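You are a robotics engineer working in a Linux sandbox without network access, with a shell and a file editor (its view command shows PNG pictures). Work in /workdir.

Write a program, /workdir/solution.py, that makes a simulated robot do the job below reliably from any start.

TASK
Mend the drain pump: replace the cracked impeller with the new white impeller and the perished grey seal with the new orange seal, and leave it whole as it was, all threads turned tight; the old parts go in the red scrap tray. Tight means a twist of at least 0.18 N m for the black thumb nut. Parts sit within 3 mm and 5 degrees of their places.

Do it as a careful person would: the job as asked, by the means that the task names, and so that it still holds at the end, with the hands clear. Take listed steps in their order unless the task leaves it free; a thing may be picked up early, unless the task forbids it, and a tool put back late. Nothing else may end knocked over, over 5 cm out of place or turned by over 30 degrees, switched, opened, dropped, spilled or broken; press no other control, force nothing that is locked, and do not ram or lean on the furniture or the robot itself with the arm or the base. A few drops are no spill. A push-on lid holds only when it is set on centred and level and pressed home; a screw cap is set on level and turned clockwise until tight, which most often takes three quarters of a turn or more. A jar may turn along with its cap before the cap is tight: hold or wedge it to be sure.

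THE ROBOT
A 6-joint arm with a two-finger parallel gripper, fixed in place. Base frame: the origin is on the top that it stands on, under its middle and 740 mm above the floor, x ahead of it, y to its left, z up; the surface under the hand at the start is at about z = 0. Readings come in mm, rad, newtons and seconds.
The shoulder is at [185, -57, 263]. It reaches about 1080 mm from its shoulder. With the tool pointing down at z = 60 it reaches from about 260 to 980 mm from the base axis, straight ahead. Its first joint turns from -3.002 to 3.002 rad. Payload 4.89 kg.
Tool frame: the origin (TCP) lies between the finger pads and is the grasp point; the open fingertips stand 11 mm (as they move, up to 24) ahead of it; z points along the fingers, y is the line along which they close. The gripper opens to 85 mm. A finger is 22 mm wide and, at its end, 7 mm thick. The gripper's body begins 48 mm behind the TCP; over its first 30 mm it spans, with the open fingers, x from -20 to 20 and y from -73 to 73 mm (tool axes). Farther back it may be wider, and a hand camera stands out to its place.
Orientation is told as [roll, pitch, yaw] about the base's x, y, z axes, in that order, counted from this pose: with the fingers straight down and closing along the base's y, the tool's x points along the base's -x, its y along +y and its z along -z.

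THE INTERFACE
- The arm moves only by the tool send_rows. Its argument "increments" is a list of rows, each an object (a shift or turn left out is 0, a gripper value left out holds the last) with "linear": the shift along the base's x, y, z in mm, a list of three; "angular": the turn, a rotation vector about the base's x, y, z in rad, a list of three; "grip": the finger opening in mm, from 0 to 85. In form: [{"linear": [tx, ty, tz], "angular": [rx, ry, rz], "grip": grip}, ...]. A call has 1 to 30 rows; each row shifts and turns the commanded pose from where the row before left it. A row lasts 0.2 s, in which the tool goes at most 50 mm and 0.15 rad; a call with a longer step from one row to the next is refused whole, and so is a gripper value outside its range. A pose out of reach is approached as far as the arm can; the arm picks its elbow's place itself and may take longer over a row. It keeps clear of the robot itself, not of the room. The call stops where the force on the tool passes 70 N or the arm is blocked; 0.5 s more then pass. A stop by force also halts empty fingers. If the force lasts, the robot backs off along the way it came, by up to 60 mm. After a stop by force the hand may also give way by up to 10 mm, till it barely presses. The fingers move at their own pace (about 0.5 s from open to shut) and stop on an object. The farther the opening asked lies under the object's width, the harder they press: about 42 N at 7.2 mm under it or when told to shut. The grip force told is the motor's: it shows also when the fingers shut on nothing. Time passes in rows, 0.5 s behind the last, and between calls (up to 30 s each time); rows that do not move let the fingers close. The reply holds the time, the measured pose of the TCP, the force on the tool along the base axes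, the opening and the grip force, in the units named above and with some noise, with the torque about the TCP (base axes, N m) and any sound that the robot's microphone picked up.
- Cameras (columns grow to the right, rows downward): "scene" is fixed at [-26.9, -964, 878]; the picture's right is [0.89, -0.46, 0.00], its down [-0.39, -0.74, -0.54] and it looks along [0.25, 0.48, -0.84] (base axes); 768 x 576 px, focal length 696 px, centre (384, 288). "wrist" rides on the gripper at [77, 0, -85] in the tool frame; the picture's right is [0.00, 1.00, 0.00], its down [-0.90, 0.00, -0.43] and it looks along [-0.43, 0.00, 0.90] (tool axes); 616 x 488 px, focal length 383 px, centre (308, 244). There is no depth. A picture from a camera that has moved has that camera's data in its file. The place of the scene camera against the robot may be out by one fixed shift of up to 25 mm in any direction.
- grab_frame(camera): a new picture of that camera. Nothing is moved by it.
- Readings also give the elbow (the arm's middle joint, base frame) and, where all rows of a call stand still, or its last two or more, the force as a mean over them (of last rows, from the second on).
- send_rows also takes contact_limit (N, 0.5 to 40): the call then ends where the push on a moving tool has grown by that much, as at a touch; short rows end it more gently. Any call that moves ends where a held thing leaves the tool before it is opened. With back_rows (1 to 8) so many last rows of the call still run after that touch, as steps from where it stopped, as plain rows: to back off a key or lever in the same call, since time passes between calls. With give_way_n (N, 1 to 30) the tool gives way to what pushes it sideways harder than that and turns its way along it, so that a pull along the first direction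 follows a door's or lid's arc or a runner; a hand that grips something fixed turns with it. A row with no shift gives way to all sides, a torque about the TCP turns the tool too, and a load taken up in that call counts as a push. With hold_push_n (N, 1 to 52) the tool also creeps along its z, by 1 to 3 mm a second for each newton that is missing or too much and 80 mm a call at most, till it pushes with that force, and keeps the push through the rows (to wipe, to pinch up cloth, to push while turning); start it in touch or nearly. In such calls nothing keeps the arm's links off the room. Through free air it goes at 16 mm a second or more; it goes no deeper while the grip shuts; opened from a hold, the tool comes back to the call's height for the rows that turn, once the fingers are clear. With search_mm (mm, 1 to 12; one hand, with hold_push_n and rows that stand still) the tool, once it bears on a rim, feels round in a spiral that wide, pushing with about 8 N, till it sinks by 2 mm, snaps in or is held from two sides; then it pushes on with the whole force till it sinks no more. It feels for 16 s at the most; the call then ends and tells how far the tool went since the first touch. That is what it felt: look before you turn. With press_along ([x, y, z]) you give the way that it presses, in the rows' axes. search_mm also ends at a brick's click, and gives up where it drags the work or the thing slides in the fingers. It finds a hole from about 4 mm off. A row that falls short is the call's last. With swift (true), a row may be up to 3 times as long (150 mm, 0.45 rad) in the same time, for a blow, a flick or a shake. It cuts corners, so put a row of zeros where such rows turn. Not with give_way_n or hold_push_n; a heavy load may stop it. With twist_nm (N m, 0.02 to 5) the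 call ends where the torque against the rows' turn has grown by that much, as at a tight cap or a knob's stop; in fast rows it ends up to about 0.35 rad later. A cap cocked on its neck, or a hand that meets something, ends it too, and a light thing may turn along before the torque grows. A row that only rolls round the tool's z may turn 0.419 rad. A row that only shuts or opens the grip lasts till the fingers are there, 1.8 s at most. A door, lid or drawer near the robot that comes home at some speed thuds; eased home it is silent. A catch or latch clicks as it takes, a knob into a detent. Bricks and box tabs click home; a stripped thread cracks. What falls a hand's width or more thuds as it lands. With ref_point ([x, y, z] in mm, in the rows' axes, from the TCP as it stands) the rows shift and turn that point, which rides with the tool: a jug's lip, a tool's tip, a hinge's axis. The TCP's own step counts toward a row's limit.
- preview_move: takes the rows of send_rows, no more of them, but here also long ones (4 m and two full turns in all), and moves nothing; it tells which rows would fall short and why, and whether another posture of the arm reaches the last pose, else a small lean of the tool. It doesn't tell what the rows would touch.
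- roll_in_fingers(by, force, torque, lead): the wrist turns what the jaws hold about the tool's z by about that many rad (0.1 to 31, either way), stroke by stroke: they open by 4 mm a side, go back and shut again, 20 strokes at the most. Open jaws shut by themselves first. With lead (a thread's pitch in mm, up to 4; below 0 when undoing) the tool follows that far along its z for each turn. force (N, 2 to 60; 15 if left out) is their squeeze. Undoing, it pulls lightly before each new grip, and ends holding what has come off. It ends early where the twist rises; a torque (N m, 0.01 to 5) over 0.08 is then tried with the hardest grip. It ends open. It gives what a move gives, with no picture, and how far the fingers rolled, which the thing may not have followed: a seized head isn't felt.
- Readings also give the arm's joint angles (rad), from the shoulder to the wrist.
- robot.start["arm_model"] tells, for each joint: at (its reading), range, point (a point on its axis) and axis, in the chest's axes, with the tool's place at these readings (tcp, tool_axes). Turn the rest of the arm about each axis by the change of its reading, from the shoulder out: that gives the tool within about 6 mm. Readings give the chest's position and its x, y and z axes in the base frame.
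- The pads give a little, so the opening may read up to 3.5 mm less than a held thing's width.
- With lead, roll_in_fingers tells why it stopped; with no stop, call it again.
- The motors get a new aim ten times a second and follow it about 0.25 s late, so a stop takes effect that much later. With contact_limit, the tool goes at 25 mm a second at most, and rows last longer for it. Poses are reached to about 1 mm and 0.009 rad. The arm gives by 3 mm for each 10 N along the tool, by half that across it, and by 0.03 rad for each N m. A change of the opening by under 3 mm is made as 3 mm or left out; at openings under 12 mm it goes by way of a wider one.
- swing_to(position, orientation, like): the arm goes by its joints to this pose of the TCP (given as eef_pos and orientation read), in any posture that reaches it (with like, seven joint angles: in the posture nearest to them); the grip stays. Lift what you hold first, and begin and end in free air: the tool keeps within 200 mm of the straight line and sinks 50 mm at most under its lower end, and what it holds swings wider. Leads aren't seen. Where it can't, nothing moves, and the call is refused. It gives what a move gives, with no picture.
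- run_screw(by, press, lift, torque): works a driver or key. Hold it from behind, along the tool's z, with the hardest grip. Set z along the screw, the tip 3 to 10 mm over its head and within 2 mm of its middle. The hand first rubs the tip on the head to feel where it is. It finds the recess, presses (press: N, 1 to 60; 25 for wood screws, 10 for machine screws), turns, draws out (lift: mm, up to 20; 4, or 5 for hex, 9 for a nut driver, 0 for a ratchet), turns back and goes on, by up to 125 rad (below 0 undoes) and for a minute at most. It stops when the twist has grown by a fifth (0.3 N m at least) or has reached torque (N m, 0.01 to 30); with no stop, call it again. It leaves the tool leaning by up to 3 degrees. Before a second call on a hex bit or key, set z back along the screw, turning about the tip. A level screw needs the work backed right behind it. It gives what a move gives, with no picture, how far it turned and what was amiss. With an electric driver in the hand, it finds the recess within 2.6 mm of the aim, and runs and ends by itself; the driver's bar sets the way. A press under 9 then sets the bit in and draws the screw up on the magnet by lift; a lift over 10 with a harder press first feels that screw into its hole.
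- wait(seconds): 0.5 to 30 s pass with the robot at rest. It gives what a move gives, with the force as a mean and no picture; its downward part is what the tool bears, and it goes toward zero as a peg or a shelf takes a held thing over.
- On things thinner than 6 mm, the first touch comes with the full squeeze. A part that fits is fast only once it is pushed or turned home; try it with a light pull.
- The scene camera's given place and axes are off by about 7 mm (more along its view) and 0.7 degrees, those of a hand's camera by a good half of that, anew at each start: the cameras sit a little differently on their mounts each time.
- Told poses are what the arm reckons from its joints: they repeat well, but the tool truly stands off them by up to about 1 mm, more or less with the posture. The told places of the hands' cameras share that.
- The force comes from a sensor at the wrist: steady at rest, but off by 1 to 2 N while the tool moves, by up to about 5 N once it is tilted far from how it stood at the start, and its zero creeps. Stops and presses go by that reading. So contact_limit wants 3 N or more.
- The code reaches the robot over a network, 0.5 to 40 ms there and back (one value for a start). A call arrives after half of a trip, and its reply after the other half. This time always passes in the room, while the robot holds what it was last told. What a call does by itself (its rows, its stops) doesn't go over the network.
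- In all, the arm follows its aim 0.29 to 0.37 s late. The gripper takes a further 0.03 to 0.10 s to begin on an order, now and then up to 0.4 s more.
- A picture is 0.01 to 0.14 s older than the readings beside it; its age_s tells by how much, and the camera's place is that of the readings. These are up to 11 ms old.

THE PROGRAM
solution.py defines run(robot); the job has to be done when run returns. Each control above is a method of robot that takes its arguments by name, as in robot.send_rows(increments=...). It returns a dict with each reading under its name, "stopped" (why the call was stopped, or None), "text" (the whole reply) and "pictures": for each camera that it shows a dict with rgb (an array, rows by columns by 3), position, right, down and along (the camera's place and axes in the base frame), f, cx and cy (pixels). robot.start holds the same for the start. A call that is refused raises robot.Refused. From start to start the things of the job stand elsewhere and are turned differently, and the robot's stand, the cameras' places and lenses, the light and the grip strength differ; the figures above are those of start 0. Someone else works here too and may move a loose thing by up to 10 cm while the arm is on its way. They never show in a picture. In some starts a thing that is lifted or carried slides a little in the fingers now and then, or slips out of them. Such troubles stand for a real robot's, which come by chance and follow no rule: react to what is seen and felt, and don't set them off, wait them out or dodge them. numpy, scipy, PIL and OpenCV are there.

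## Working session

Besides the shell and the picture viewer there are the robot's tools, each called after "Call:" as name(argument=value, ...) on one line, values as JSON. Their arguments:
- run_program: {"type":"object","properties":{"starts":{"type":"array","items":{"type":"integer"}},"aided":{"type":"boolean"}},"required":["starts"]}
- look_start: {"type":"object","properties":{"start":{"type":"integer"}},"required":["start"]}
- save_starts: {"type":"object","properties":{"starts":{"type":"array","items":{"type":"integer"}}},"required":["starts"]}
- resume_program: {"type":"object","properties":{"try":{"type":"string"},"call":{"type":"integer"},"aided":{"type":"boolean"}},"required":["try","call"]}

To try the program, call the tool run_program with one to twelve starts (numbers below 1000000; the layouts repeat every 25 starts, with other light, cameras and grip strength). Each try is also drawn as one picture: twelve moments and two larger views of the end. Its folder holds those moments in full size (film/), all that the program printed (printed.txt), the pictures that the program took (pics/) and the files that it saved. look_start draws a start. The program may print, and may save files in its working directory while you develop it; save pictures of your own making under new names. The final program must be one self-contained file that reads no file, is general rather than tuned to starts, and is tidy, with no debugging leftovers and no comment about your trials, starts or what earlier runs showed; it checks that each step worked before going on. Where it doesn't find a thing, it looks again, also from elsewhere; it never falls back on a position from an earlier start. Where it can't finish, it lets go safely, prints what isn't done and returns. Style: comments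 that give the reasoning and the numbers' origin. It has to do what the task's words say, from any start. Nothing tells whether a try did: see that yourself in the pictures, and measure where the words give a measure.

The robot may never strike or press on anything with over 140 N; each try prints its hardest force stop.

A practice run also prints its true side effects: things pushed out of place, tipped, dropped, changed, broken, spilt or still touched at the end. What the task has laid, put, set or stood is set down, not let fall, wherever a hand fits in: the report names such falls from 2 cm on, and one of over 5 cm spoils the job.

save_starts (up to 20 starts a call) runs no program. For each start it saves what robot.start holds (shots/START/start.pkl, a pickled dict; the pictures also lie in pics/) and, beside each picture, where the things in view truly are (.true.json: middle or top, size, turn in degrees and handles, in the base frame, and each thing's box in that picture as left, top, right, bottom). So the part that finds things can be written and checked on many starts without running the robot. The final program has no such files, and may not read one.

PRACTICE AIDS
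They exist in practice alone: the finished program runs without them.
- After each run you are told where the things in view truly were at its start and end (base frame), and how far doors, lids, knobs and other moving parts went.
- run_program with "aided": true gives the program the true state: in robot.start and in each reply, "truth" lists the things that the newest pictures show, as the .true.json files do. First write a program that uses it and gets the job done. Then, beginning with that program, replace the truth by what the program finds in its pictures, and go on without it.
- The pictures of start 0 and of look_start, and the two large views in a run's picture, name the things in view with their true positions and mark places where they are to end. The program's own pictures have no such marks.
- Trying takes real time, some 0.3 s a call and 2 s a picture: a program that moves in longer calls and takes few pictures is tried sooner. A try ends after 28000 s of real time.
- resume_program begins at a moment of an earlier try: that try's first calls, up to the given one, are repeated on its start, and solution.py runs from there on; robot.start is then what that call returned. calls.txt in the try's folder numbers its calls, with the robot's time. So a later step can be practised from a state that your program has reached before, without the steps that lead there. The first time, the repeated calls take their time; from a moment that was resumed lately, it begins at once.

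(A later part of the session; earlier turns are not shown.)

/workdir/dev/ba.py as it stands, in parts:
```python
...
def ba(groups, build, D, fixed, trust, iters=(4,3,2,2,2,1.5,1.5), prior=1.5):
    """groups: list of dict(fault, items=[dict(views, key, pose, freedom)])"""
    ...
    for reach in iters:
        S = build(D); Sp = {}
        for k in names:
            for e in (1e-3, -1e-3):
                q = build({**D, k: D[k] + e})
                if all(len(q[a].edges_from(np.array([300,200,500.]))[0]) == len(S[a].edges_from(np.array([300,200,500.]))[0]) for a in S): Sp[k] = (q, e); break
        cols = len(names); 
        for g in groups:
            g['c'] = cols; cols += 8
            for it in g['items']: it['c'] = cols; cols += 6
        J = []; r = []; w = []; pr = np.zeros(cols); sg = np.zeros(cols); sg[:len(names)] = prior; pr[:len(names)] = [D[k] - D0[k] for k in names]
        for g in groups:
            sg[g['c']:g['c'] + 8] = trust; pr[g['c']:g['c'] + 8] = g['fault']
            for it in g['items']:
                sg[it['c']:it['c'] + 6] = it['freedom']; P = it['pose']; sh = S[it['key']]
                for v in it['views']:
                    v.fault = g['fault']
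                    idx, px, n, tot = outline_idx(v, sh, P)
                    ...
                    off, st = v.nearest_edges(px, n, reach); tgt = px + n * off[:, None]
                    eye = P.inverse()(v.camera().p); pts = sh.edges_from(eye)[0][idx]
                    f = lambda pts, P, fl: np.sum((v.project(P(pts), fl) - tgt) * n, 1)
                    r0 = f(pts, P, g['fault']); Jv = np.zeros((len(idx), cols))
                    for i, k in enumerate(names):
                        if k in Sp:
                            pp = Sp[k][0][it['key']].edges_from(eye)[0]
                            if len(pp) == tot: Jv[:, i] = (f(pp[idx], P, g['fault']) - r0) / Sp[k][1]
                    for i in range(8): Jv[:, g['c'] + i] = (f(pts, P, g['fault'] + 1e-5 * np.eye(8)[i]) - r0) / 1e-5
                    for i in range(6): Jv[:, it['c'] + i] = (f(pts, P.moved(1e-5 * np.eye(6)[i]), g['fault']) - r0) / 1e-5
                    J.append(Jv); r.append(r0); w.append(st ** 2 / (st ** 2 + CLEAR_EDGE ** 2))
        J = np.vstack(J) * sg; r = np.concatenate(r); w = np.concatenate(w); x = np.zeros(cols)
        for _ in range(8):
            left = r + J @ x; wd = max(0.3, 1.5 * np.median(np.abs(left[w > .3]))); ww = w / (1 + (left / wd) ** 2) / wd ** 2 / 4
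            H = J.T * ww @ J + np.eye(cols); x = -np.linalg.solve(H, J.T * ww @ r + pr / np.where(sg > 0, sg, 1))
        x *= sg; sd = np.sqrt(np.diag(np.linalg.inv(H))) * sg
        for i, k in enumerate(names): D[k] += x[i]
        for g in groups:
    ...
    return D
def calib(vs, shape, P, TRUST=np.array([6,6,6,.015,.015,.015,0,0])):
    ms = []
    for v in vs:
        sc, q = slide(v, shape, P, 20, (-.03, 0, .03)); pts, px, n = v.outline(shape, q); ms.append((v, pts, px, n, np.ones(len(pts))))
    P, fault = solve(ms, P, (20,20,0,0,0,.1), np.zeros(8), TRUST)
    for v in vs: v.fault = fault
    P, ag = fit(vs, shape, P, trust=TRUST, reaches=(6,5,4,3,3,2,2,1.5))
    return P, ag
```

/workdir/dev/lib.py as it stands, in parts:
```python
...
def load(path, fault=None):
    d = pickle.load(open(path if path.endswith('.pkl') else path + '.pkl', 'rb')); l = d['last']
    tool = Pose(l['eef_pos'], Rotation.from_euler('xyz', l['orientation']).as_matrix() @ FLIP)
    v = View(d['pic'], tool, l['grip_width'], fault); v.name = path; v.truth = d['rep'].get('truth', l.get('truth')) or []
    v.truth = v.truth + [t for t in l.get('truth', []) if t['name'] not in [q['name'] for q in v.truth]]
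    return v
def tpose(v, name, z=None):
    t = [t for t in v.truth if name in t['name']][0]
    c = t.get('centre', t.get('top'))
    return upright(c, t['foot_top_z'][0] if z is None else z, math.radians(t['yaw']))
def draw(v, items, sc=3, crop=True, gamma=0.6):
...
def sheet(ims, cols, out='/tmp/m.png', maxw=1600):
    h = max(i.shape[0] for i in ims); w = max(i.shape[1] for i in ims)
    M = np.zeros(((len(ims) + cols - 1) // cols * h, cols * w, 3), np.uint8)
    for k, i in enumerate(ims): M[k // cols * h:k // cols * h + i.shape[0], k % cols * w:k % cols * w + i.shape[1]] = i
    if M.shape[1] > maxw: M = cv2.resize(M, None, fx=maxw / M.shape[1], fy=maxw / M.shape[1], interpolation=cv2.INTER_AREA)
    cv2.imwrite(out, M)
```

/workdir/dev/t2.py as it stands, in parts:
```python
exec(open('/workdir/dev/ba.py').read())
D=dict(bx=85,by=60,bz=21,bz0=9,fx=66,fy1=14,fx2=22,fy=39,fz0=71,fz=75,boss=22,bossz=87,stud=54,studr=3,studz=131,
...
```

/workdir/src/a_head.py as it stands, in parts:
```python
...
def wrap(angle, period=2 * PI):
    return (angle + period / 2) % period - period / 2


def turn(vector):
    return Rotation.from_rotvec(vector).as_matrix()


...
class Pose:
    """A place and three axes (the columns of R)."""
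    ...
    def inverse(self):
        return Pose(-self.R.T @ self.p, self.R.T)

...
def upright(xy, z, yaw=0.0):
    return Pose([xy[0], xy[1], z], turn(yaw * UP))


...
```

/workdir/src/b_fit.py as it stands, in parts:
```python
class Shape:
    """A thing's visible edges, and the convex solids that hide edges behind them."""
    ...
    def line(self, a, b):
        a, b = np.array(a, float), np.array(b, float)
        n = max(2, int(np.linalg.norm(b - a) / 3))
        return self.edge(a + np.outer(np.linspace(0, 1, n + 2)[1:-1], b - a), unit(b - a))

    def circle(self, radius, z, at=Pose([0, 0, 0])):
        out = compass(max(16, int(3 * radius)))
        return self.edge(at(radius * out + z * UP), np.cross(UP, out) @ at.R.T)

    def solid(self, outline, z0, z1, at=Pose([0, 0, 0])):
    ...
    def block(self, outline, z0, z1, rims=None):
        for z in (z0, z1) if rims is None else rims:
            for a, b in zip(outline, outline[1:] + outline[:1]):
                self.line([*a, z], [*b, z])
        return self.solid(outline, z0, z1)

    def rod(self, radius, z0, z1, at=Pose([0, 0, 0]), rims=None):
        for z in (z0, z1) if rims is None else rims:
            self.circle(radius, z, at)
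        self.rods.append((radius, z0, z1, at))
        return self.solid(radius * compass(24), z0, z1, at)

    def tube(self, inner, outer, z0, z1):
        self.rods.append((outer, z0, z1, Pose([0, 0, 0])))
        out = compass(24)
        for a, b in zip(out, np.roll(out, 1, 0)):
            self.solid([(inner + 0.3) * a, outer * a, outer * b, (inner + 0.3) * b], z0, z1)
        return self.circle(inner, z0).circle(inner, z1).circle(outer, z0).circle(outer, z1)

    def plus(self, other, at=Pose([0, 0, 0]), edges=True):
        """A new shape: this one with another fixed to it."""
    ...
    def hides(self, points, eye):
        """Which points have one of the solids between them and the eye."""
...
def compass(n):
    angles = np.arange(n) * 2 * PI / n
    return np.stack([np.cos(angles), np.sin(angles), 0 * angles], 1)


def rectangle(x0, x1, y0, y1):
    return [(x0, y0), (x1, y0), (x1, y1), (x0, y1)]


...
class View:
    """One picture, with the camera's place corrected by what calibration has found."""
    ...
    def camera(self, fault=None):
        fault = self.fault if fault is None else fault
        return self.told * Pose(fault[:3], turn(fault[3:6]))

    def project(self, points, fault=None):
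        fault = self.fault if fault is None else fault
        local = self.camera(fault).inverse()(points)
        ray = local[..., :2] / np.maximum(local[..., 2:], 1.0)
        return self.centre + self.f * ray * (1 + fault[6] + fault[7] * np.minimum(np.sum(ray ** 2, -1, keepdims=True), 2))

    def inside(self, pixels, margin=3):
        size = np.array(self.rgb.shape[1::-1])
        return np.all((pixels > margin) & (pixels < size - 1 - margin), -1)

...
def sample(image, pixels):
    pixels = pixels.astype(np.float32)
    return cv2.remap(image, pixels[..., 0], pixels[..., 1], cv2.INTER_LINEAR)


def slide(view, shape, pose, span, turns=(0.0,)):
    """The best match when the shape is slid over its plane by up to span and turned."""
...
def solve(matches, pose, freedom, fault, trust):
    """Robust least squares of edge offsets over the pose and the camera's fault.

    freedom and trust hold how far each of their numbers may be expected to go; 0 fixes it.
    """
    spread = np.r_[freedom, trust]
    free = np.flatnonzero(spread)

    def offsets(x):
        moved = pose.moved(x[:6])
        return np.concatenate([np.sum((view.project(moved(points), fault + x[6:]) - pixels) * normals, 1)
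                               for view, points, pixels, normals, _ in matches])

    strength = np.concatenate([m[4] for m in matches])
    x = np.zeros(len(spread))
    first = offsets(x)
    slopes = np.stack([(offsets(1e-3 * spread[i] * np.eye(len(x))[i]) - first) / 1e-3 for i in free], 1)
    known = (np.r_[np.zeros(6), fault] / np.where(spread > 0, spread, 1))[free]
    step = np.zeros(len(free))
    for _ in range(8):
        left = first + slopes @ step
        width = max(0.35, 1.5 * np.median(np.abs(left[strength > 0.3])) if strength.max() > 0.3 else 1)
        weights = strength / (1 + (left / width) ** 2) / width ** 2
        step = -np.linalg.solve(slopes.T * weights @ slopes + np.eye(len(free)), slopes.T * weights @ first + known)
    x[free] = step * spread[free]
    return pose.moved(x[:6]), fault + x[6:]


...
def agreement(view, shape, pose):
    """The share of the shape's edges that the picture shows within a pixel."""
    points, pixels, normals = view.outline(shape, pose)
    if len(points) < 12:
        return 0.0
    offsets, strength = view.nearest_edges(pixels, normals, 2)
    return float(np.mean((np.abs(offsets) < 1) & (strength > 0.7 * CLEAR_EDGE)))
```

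View /tmp/m.png

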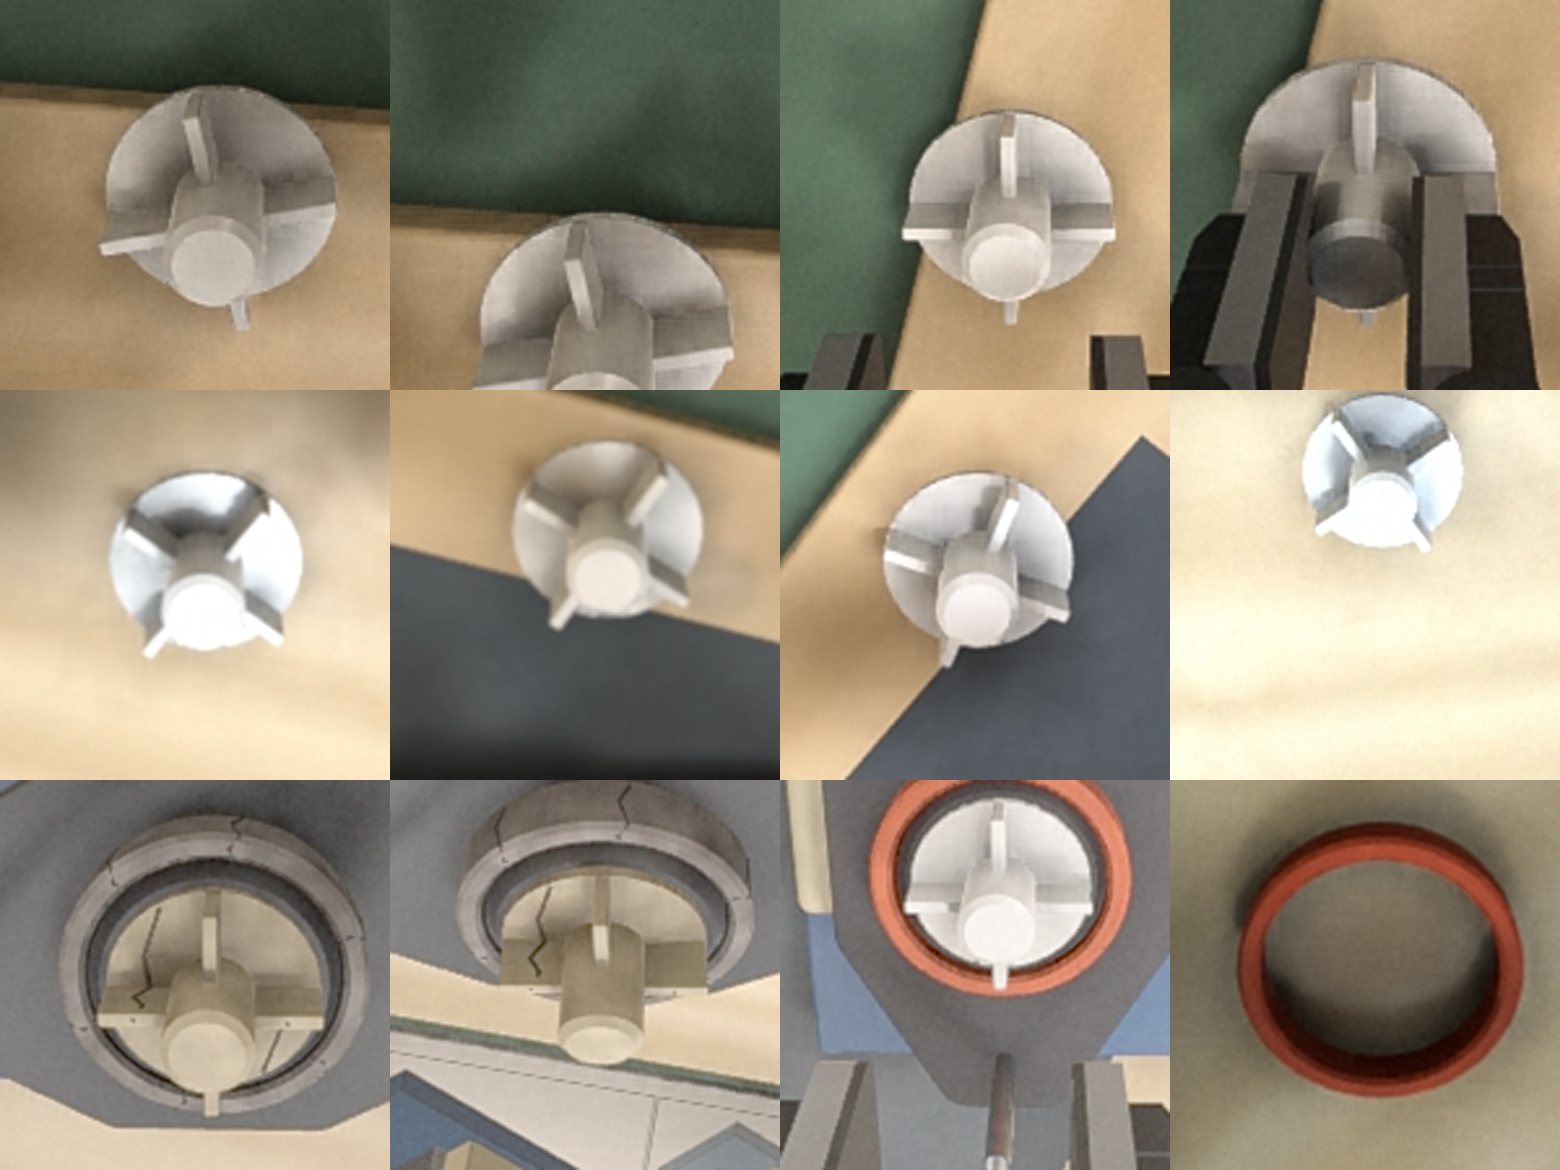

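```bash
cd /workdir; python3 - <<'EOF'
import re
s=open('src/b_fit.py').read()
s=s.replace("np.zeros(8)","np.zeros(6)").replace("""        fault = self.fault if fault is None else fault
        local = self.camera(fault).inverse()(points)
        ray = local[..., :2] / np.maximum(local[..., 2:], 1.0)
        return self.centre + self.f * ray * (1 + fault[6] + fault[7] * np.minimum(np.sum(ray ** 2, -1, keepdims=True), 2))
""","""        local = self.camera(fault).inverse()(points)
        return self.centre + self.f * local[..., :2] / np.maximum(local[..., 2:], 1.0)
""")
open('src/b_fit.py','w').write(s)
s=open('dev/ba.py').read()
s=s.replace("cols += 8","cols += 6").replace("+ 8]","+ 6]").replace("range(8): Jv","range(6): Jv").replace("np.eye(8)","np.eye(6)").replace("np.zeros(8)","np.zeros(6)").replace(".015,0,0]",".015]")
open('dev/ba.py','w').write(s)
EOF
cat > src/c_models.py <<'EOF'


# The parts as measured in the wrist camera's pictures, in mm. Each has its origin in the middle
# of its underside, save the motor, whose heights count from the table. The studs lie along the
# pump's x, the outlet points along its -y.
BOARD, FLANGE, EAR, STUD_TOP, STUD_X = 9.0, 75.0, 117.0, 131.0, 54.0
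IMPELLER_SEAT = 88.0


def make_motor():
    shape = Shape().block(rectangle(-84.9, 84.9, -59.8, 59.8), BOARD, 23)
    half = [(68, -14), (68, 14), (22, 40), (-22, 40)]
    shape.block(half + [(-x, -y) for x, y in half], 70, 73.8)
    shape.solid(rectangle(-28, 28, -53, -20), 25, 62).solid(rectangle(-33, 33, -25, 25), 21, 70)
    shape.rod(22.7, FLANGE, 84.8, rims=[84.8])
    for x in (-STUD_X, STUD_X):
        shape.rod(2.8, FLANGE, 129.5, Pose([x, 0, 0]), rims=[129.5])
    return shape


def make_chamber():
    shape = Shape().rod(33.1, 0, 39.8).rod(15.1, 42, 69.8, rims=[69.8]).circle(12.2, 69.8)
    for side in (-1, 1):
        ear = [(side * 34, -12), (side * 66.2, -12), (side * 66.2, 12), (side * 34, 12)]
        shape.solid(ear, 35, 41.8).circle(4.1, 41.8, Pose([side * STUD_X, 0, 0]))
        for z in (35, 41.8):
            for a, b in zip(ear, ear[1:]):
                shape.line([*a, z], [*b, z])
    outlet = Pose([0, 0, 24.8], turn([PI / 2, 0, 0]))
    return shape.rod(10.1, 33, 54, outlet, rims=[]).solid(11 * compass(24), 54, 59, outlet).circle(9.7, 60.1, outlet)


MOTOR, CHAMBER = make_motor(), make_chamber()
NUT = Shape().rod(13.5, 6.6, 16.5).circle(3.3, 16.5).solid(8 * compass(12), 0, 7)
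SEAL = Shape().tube(23, 28, 0, 12)
EOF
cat > dev/t3.py <<'EOF'
exec(open('/workdir/dev/ba.py').read())
_,F=pickle.load(open('/tmp/ba1.pkl','rb')); F=dict(zip((1,4,6,12,14,22,0),[f[:6] for f in F])); pickle.dump(F,open('dev/faults.pkl','wb'))
D=dict(dr=19,dz=2.5,vz=12.5,vt=1.1,vr=18.8,hr=7.5,hz=23.5,ht=6.4,hzt=24.5, si=23.5,so=28,sz=11.5,sz0=0.5, tx=75,ty=60,tz=28,tw=3,tc=12,
  nr=13.5,nz0=6.6,nz=16.5,nh=3.3,nhz=17)
def build(d):
    d=type('D',(),d)
    s=Shape().rod(d.dr,0,d.dz,rims=[d.dz]).rod(d.hr,d.dz,d.hz,rims=[d.hz]).circle(d.ht,d.hzt)
    for k in range(4):
        at=Pose([0,0,0],turn(k*PI/2*UP)); v=Shape().solid(rectangle(7,d.vr,-d.vt,d.vt),2.5,d.vz)
        for y in (-d.vt,d.vt): v.line([7.5,y,d.vz],[d.vr,y,d.vz]).line([d.vr,y,2.6],[d.vr,y,d.vz])
        s=s.plus(v,at)
    t=Shape()
    for w in (0,d.tw):
        for g in (-1,1):
            t.line([-62,g*(d.ty-w),d.tz],[62,g*(d.ty-w),d.tz]).line([g*(d.tx-w),-47,d.tz],[g*(d.tx-w),47,d.tz])
    return dict(imp=s,seal=Shape().tube(d.si,d.so,d.sz0,d.sz),tray=t,nut=Shape().rod(d.nr,d.nz0,d.nz).circle(d.nh,d.nhz).solid(8*compass(12),0,7))
S=build(D); groups=[]; FR=(5,5,0.3,0,0,.1)
def item(names,key,tn,f,z=9,pose=None):
    vs=[load('runs/'+n,f) for n in names]
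    P=pose or tpose(vs[0],tn,z); P=slide(vs[0],S[key],P,4)[1]
    return dict(views=vs,key=key,pose=P,freedom=FR,t=(pose or tpose(vs[0],tn,z)))
for s in (1,4,6,12,14,22):
    d=f'017_start{s}/'
    groups.append(dict(fault=F[s],items=[item([d+'imp',d+'over'],'imp','white',F[s]),item([d+'seal',d+'over'],'seal','orange',F[s]),item([d+'tray',d+'over'],'tray','tray',F[s])]))
f=F[0]
groups.append(dict(fault=f,items=[item(['004_start0/imp1','004_start0/imp2','004_start0/imp3','010_start0/m0'],'imp','white',f),item(['004_start0/seal1','010_start0/l0','010_start0/k0'],'seal','orange',f),
   item(['011_start0/n00','008_start0/j0','011_start0/c2'],'nut','',f,pose=upright((250.5,-300.2),9))]))
D=ba(groups,build,D,['sz0','tc'],np.zeros(6),prior=3)
S=build(D)
for g in groups: print([(i['key'],np.round(i['pose'].p-i['t'].p,1).tolist(),round(math.degrees(wrap(i['pose'].yaw-i['t'].yaw)),1),round(agreement(i['views'][0],S[i['key']],i['pose']),2)) for i in g['items']])
ims=[draw(g['items'][k]['views'][j],[(S[g['items'][k]['key']],g['items'][k]['pose'])],sc) for g,k,j,sc in [(groups[0],0,0,3),(groups[3],0,0,3),(groups[6],0,1,3),(groups[6],2,0,3),(groups[2],1,0,3),(groups[6],1,1,2),(groups[0],2,0,1),(groups[4],2,0,1)]]
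sheet(ims,4)
EOF
python3 dev/t3.py
```

```text
reach 4 n 9019 median 0.272
reach 3 n 8989 median 0.254
reach 2 n 8968 median 0.23
reach 2 n 8968 median 0.227
reach 2 n 8968 median 0.224
reach 1.5 n 8943 median 0.214
reach 1.5 n 8951 median 0.215
dr=19.08(0.02) dz=1.75(0.15) vz=12.44(0.16) vt=1.18(0.03) vr=18.67(0.05) hr=7.57(0.02) hz=22.72(0.15) ht=6.33(0.04) hzt=24.84(0.16) si=23.32(0.02) so=27.83(0.01) sz=10.01(0.06) tx=74.89(0.03) ty=59.92(0.03) tz=27.12(0.14) tw=2.37(0.02) nr=13.65(0.05) nz0=7.63(0.37) nz=16.69(0.33) nh=2.96(0.06) nhz=18.12(0.33)
[('imp', [0.4, 0.1, -0.9], -0.1, 0.8), ('seal', [-0.2, -0.2, 0.9], -0.0, 0.97), ('tray', [-0.6, -0.0, -0.5], -0.2, 0.72)]
[('imp', [-0.4, 0.2, -0.2], 0.2, 0.91), ('seal', [-0.5, 0.1, 1.5], -0.0, 0.96), ('tray', [-0.6, -0.6, 0.3], 0.3, 0.86)]
[('imp', [-0.6, -0.2, 0.2], 0.8, 0.89), ('seal', [-0.9, 0.7, 1.3], 0.0, 0.95), ('tray', [0.0, 0.6, 0.2], 0.6, 0.89)]
[('imp', [0.2, 0.2, 0.5], 0.3, 0.9), ('seal', [1.1, 0.9, 2.2], 0.0, 0.97), ('tray', [-0.4, -0.3, 0.4], 0.8, 0.66)]
[('imp', [0.1, 0.2, 0.7], -0.1, 0.79), ('seal', [0.3, -0.0, 1.9], 0.0, 0.96), ('tray', [0.6, 0.4, 0.5], 0.1, 0.97)]
[('imp', [0.7, -0.4, -0.4], -0.3, 0.92), ('seal', [0.2, 0.5, 0.6], -0.0, 0.99), ('tray', [0.1, -0.1, -0.9], 0.3, 1.0)]
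[('imp', [0.2, 0.7, 0.0], 0.3, 0.86), ('seal', [-1.3, 0.1, 1.7], 0.0, 0.98), ('nut', [0.2, -0.2, 0.2], -0.0, 0.79)]
```

View /tmp/m.png

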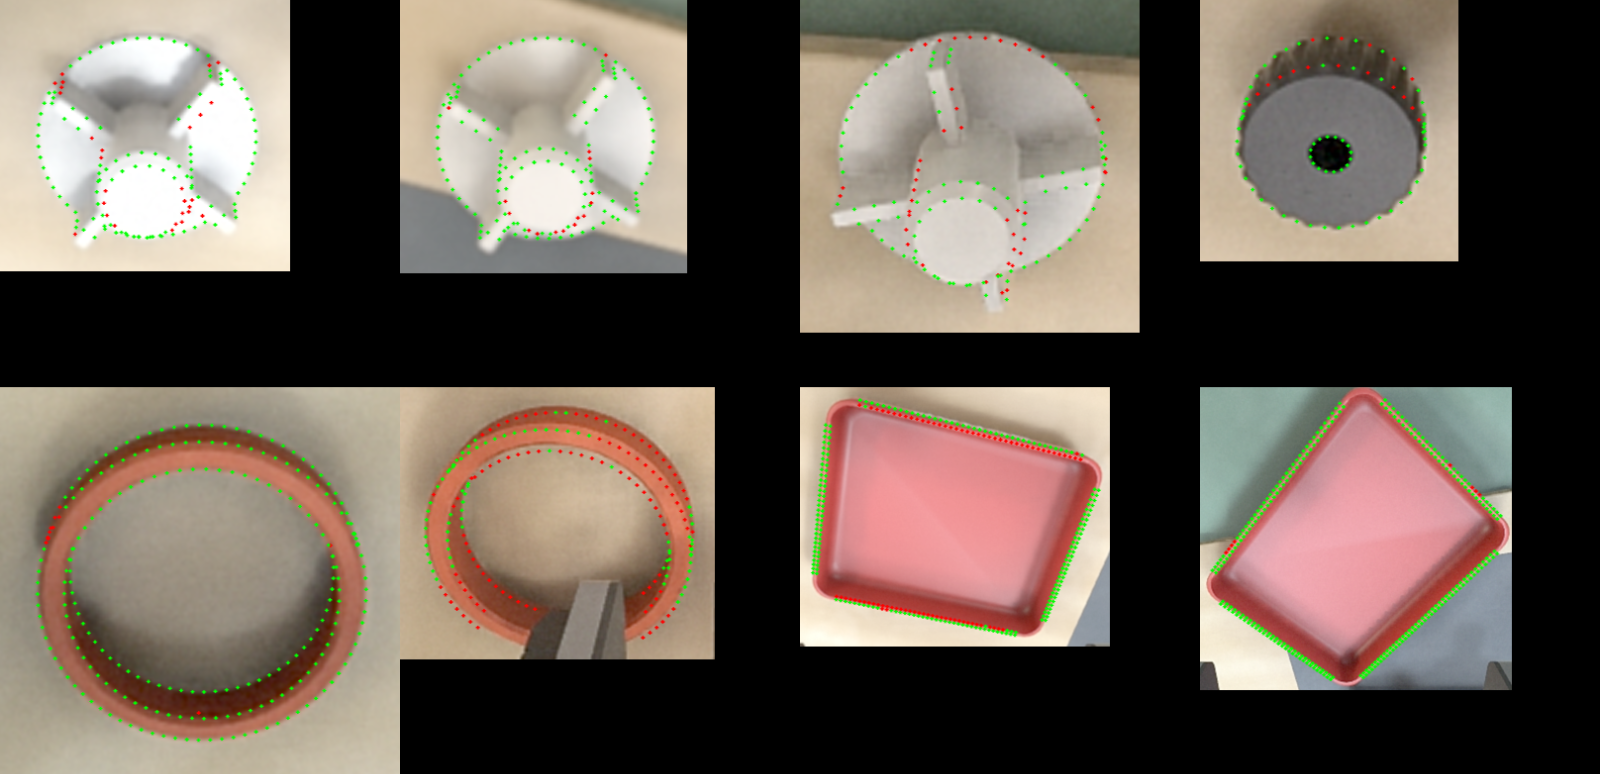

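```bash
cd /workdir; python3 - <<'EOF'
s=open('src/c_models.py').read()
s=s[:s.index("MOTOR, CHAMBER = ")]+'''def make_impeller():
    shape = Shape().rod(19.1, 0, 1.8, rims=[1.8]).rod(7.55, 1.8, 22.7, rims=[22.7]).circle(6.3, 24.7)
    vane = Shape().solid(rectangle(7, 18.7, -1.2, 1.2), 2, 12.4)
    for y in (-1.2, 1.2):
        vane.line([7.5, y, 12.4], [18.7, y, 12.4]).line([18.7, y, 2.6], [18.7, y, 12.4])
    for k in range(4):
        shape = shape.plus(vane, upright((0, 0), 0, k * PI / 2))
    return shape


def make_tray():
    shape = Shape()
    for wall in (0, 2.4):
        for side in (-1, 1):
            shape.line([-62, side * (60 - wall), 27.1], [62, side * (60 - wall), 27.1])
            shape.line([side * (75 - wall), -47, 27.1], [side * (75 - wall), 47, 27.1])
    return shape


MOTOR, CHAMBER, IMPELLER, TRAY = make_motor(), make_chamber(), make_impeller(), make_tray()
NUT = Shape().rod(13.55, 7.3, 16.6).circle(3.1, 18).solid(8 * compass(12), 0, 7)
SEAL = Shape().tube(23.3, 27.85, 1.6, 11.4)
'''
open('src/c_models.py','w').write(s)
EOF
cat > dev/t4.py <<'EOF'
exec(open('/workdir/dev/lib.py').read())
F=pickle.load(open('dev/faults.pkl','rb'))
def col(v,pts):
    px=v.project(np.array(pts,float)); ok=v.inside(px)&~v.blockers.hides(np.array(pts,float),v.camera().p)
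    if not ok.any(): return np.zeros(3)
    return np.median(sample(cv2.GaussianBlur(v.rgb,(0,0),1),px[ok][None])[0],0)
def show(c): return '%3d %3d %3d|'%tuple(c)
print('      wood        base        tray        seal        impeller    chamber     nut         mat/green')
for s in (1,4,6,12,14,22):
  for n in ('over','cal2','imp','seal'):
    v=load(f'runs/017_start{s}/{n}',F[s]); v.truth=load(f'runs/017_start{s}/over').truth
    P=tpose(v,'motor',0); I=tpose(v,'white'); S=tpose(v,'orange'); T=tpose(v,'tray',13)
    print('%2d %4s'%(s,n),''.join(show(c) for c in [col(v,S(compass(8)*45)),col(v,P([[70,48,23],[-70,48,23],[70,-48,23],[-70,-48,23]])),col(v,T(compass(8)*35)),col(v,S(compass(16)*25.5+[0,0,12])),col(v,I(compass(8)*13+[0,0,3])),col(v,P(compass(8)*25+[0,0,117])),col(v,P(compass(8)*8+[54,0,135])),col(v,P(compass(4)*12+[40,-230,0]))]))
for s in range(25):
    st=pickle.load(open(f'shots/{s}/start.pkl','rb')); v=View(st['pictures']['scene']); v.truth=json.load(open(f'shots/{s}/pics/000_scene.true.json'))['things']
    P=tpose(v,'motor',0); T=tpose(v,'tray',13)
    print('%2d'%s,''.join(show(c) for c in [col(v,P([[0,110,9],[-120,0,9],[-130,60,9]])),col(v,P([[66,-42,23],[-66,-42,23],[-66,42,23],[66,42,23],[-70,-30,23]])),col(v,T(compass(8)*35))]),end='\n' if s%3==2 else '   ')
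EOF
python3 dev/t4.py
```

```text
      wood        base        tray        seal        impeller    chamber     nut         mat/green
 1 over 253 235 201| 84 116 164|224  77  73|224 128 103|235 237 238|163 173 185| 76  79  84|111 146 127|
 1 cal2   0   0   0| 71 100 145|224  92  82|  0   0   0|  0   0   0|155 166 178| 65  66  68| 89 116 100|
 1  imp 238 216 178|  0   0   0|  0   0   0|232 129  98|204 208 210|  0   0   0|  0   0   0|  0   0   0|
 1 seal 213 193 163|  0   0   0|  0   0   0|219 102  73|  0   0   0|  0   0   0|  0   0   0|  0   0   0|
 4 over 206 177 142| 75  97 132|227  76  69|168  81  57|172 166 160|155 160 168| 80  80  82|105 134 112|
 4 cal2 175 147 114| 75  92 123|185  62  56|169  71  46|174 170 166|155 162 171| 66  64  66| 90 113  94|
 4  imp 163 136 105| 46  69  99|  0   0   0|155  62  41|125 117 108|  0   0   0|  0   0   0|  0   0   0|
 4 seal 149 123  96| 76  94 127|  0   0   0|150  58  36|215 210 207|  0   0   0|  0   0   0|  0   0   0|
 6 over 171 161 134| 65  91 127|  0   0   0|148  79  60|154 160 161|108 121 129| 50  54  56| 73 101  86|
 6 cal2 157 150 124| 55  79 113|182  93  81|  0   0   0|140 148 148| 99 110 118| 44  46  46| 69  96  81|
 6  imp 170 160 133| 80 100 130|  0   0   0|153  92  74| 99 103 101|  0   0   0|  0   0   0| 62  80  67|
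 6 seal 162 149 122| 32  49  72|  0   0   0|139  67  47| 96  96  89|  0   0   0|  0   0   0|  0   0   0|
12 over 211 181 143| 80 104 138|193  71  61|200 113  87|182 175 165|137 140 141| 69  68  68| 97 121  97|
12 cal2 227 195 155| 93 115 147|  0   0   0|215 130 100|189 183 173|171 173 175| 89  90  91|  0   0   0|
12  imp   0   0   0| 96 111 136|  0   0   0|  0   0   0|177 166 152|  0   0   0|  0   0   0| 72  86  67|
12 seal 159 134 102|  0   0   0|  0   0   0|194  80  53|  0   0   0|  0   0   0|  0   0   0|  0   0   0|
14 over 247 237 206| 92 133 191|222  77  77|223 128 103|216 224 227|164 182 202| 82  88  98|176  54  53|
14 cal2 230 220 193| 84 121 177|203  64  63|  0   0   0|  0   0   0|164 184 203| 74  78  82|176  53  50|
14  imp 251 240 208| 60  96 152|  0   0   0|236 128  99|205 216 225|  0   0   0|  0   0   0|  0   0   0|
14 seal 199 188 163| 65  85 117|  0   0   0|202  94  69|  0   0   0|  0   0   0|  0   0   0|  0   0   0|
22 over 244 218 181| 95 122 168|226  73  67|219 114  84|211 206 203|163 167 177| 74  73  76|192 176 142|
22 cal2   0   0   0| 82 109 152|197  83  72|  0   0   0|205 202 200|152 157 163| 63  61  61|231 209 170|
22  imp   0   0   0| 83 115 165|  0   0   0|  0   0   0|195 191 187|  0   0   0|  0   0   0|247 224 188|
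22 seal 227 198 160| 68 101 152|  0   0   0|194  82  56|  0   0   0|  0   0   0|  0   0   0|  0   0   0|
 0 215 187 150| 92 108 137|208  89  86|    1 222 200 169|115 119 126|199 103 112|    2 214 217 182| 49  72  96|214 124 129|
 3 216 193 149|160 166 160|214 107 102|    4 169 151 120| 50  68  92|131  48  38|    5 196 172 132| 54  70 100|181  60  54|
 6  40  42  45| 50  56  60|173  70  68|    7 224 192 147|111 124 138|222 106 100|    8 214 199 174| 94 120 154|204 107 115|
 9  94  98  86| 93 111 128|169  90  86|   10 128 101  79|122 114 127|223 111 103|   11 172 135 105| 64  78 100|180  79  76|
12 196 170 129| 80  91  90|186  67  56|   13 215 189 153|121 136 159|211 112 111|   14 229 215 187| 91 121 168|223 107 116|
15  81  90  98|102 121 151|192 107 111|   16  95  99 103|109 129 155|153  63  62|   17 206 186 151| 76  81  94|206 112 112|
18  96 101  99| 66  82 100|194  89  86|   19 115 114 112| 95 104 115|218 112 108|   20 165 139 104| 28  41  60|144  45  38|
21 172 145 101| 83  95 109|187  88  80|   22 212 195 161| 81  99 128|240 116 116|   23 200 181 149| 86  98 132|164  70  70|
24 227 194 144| 56  81 110|194  59  49|   
```

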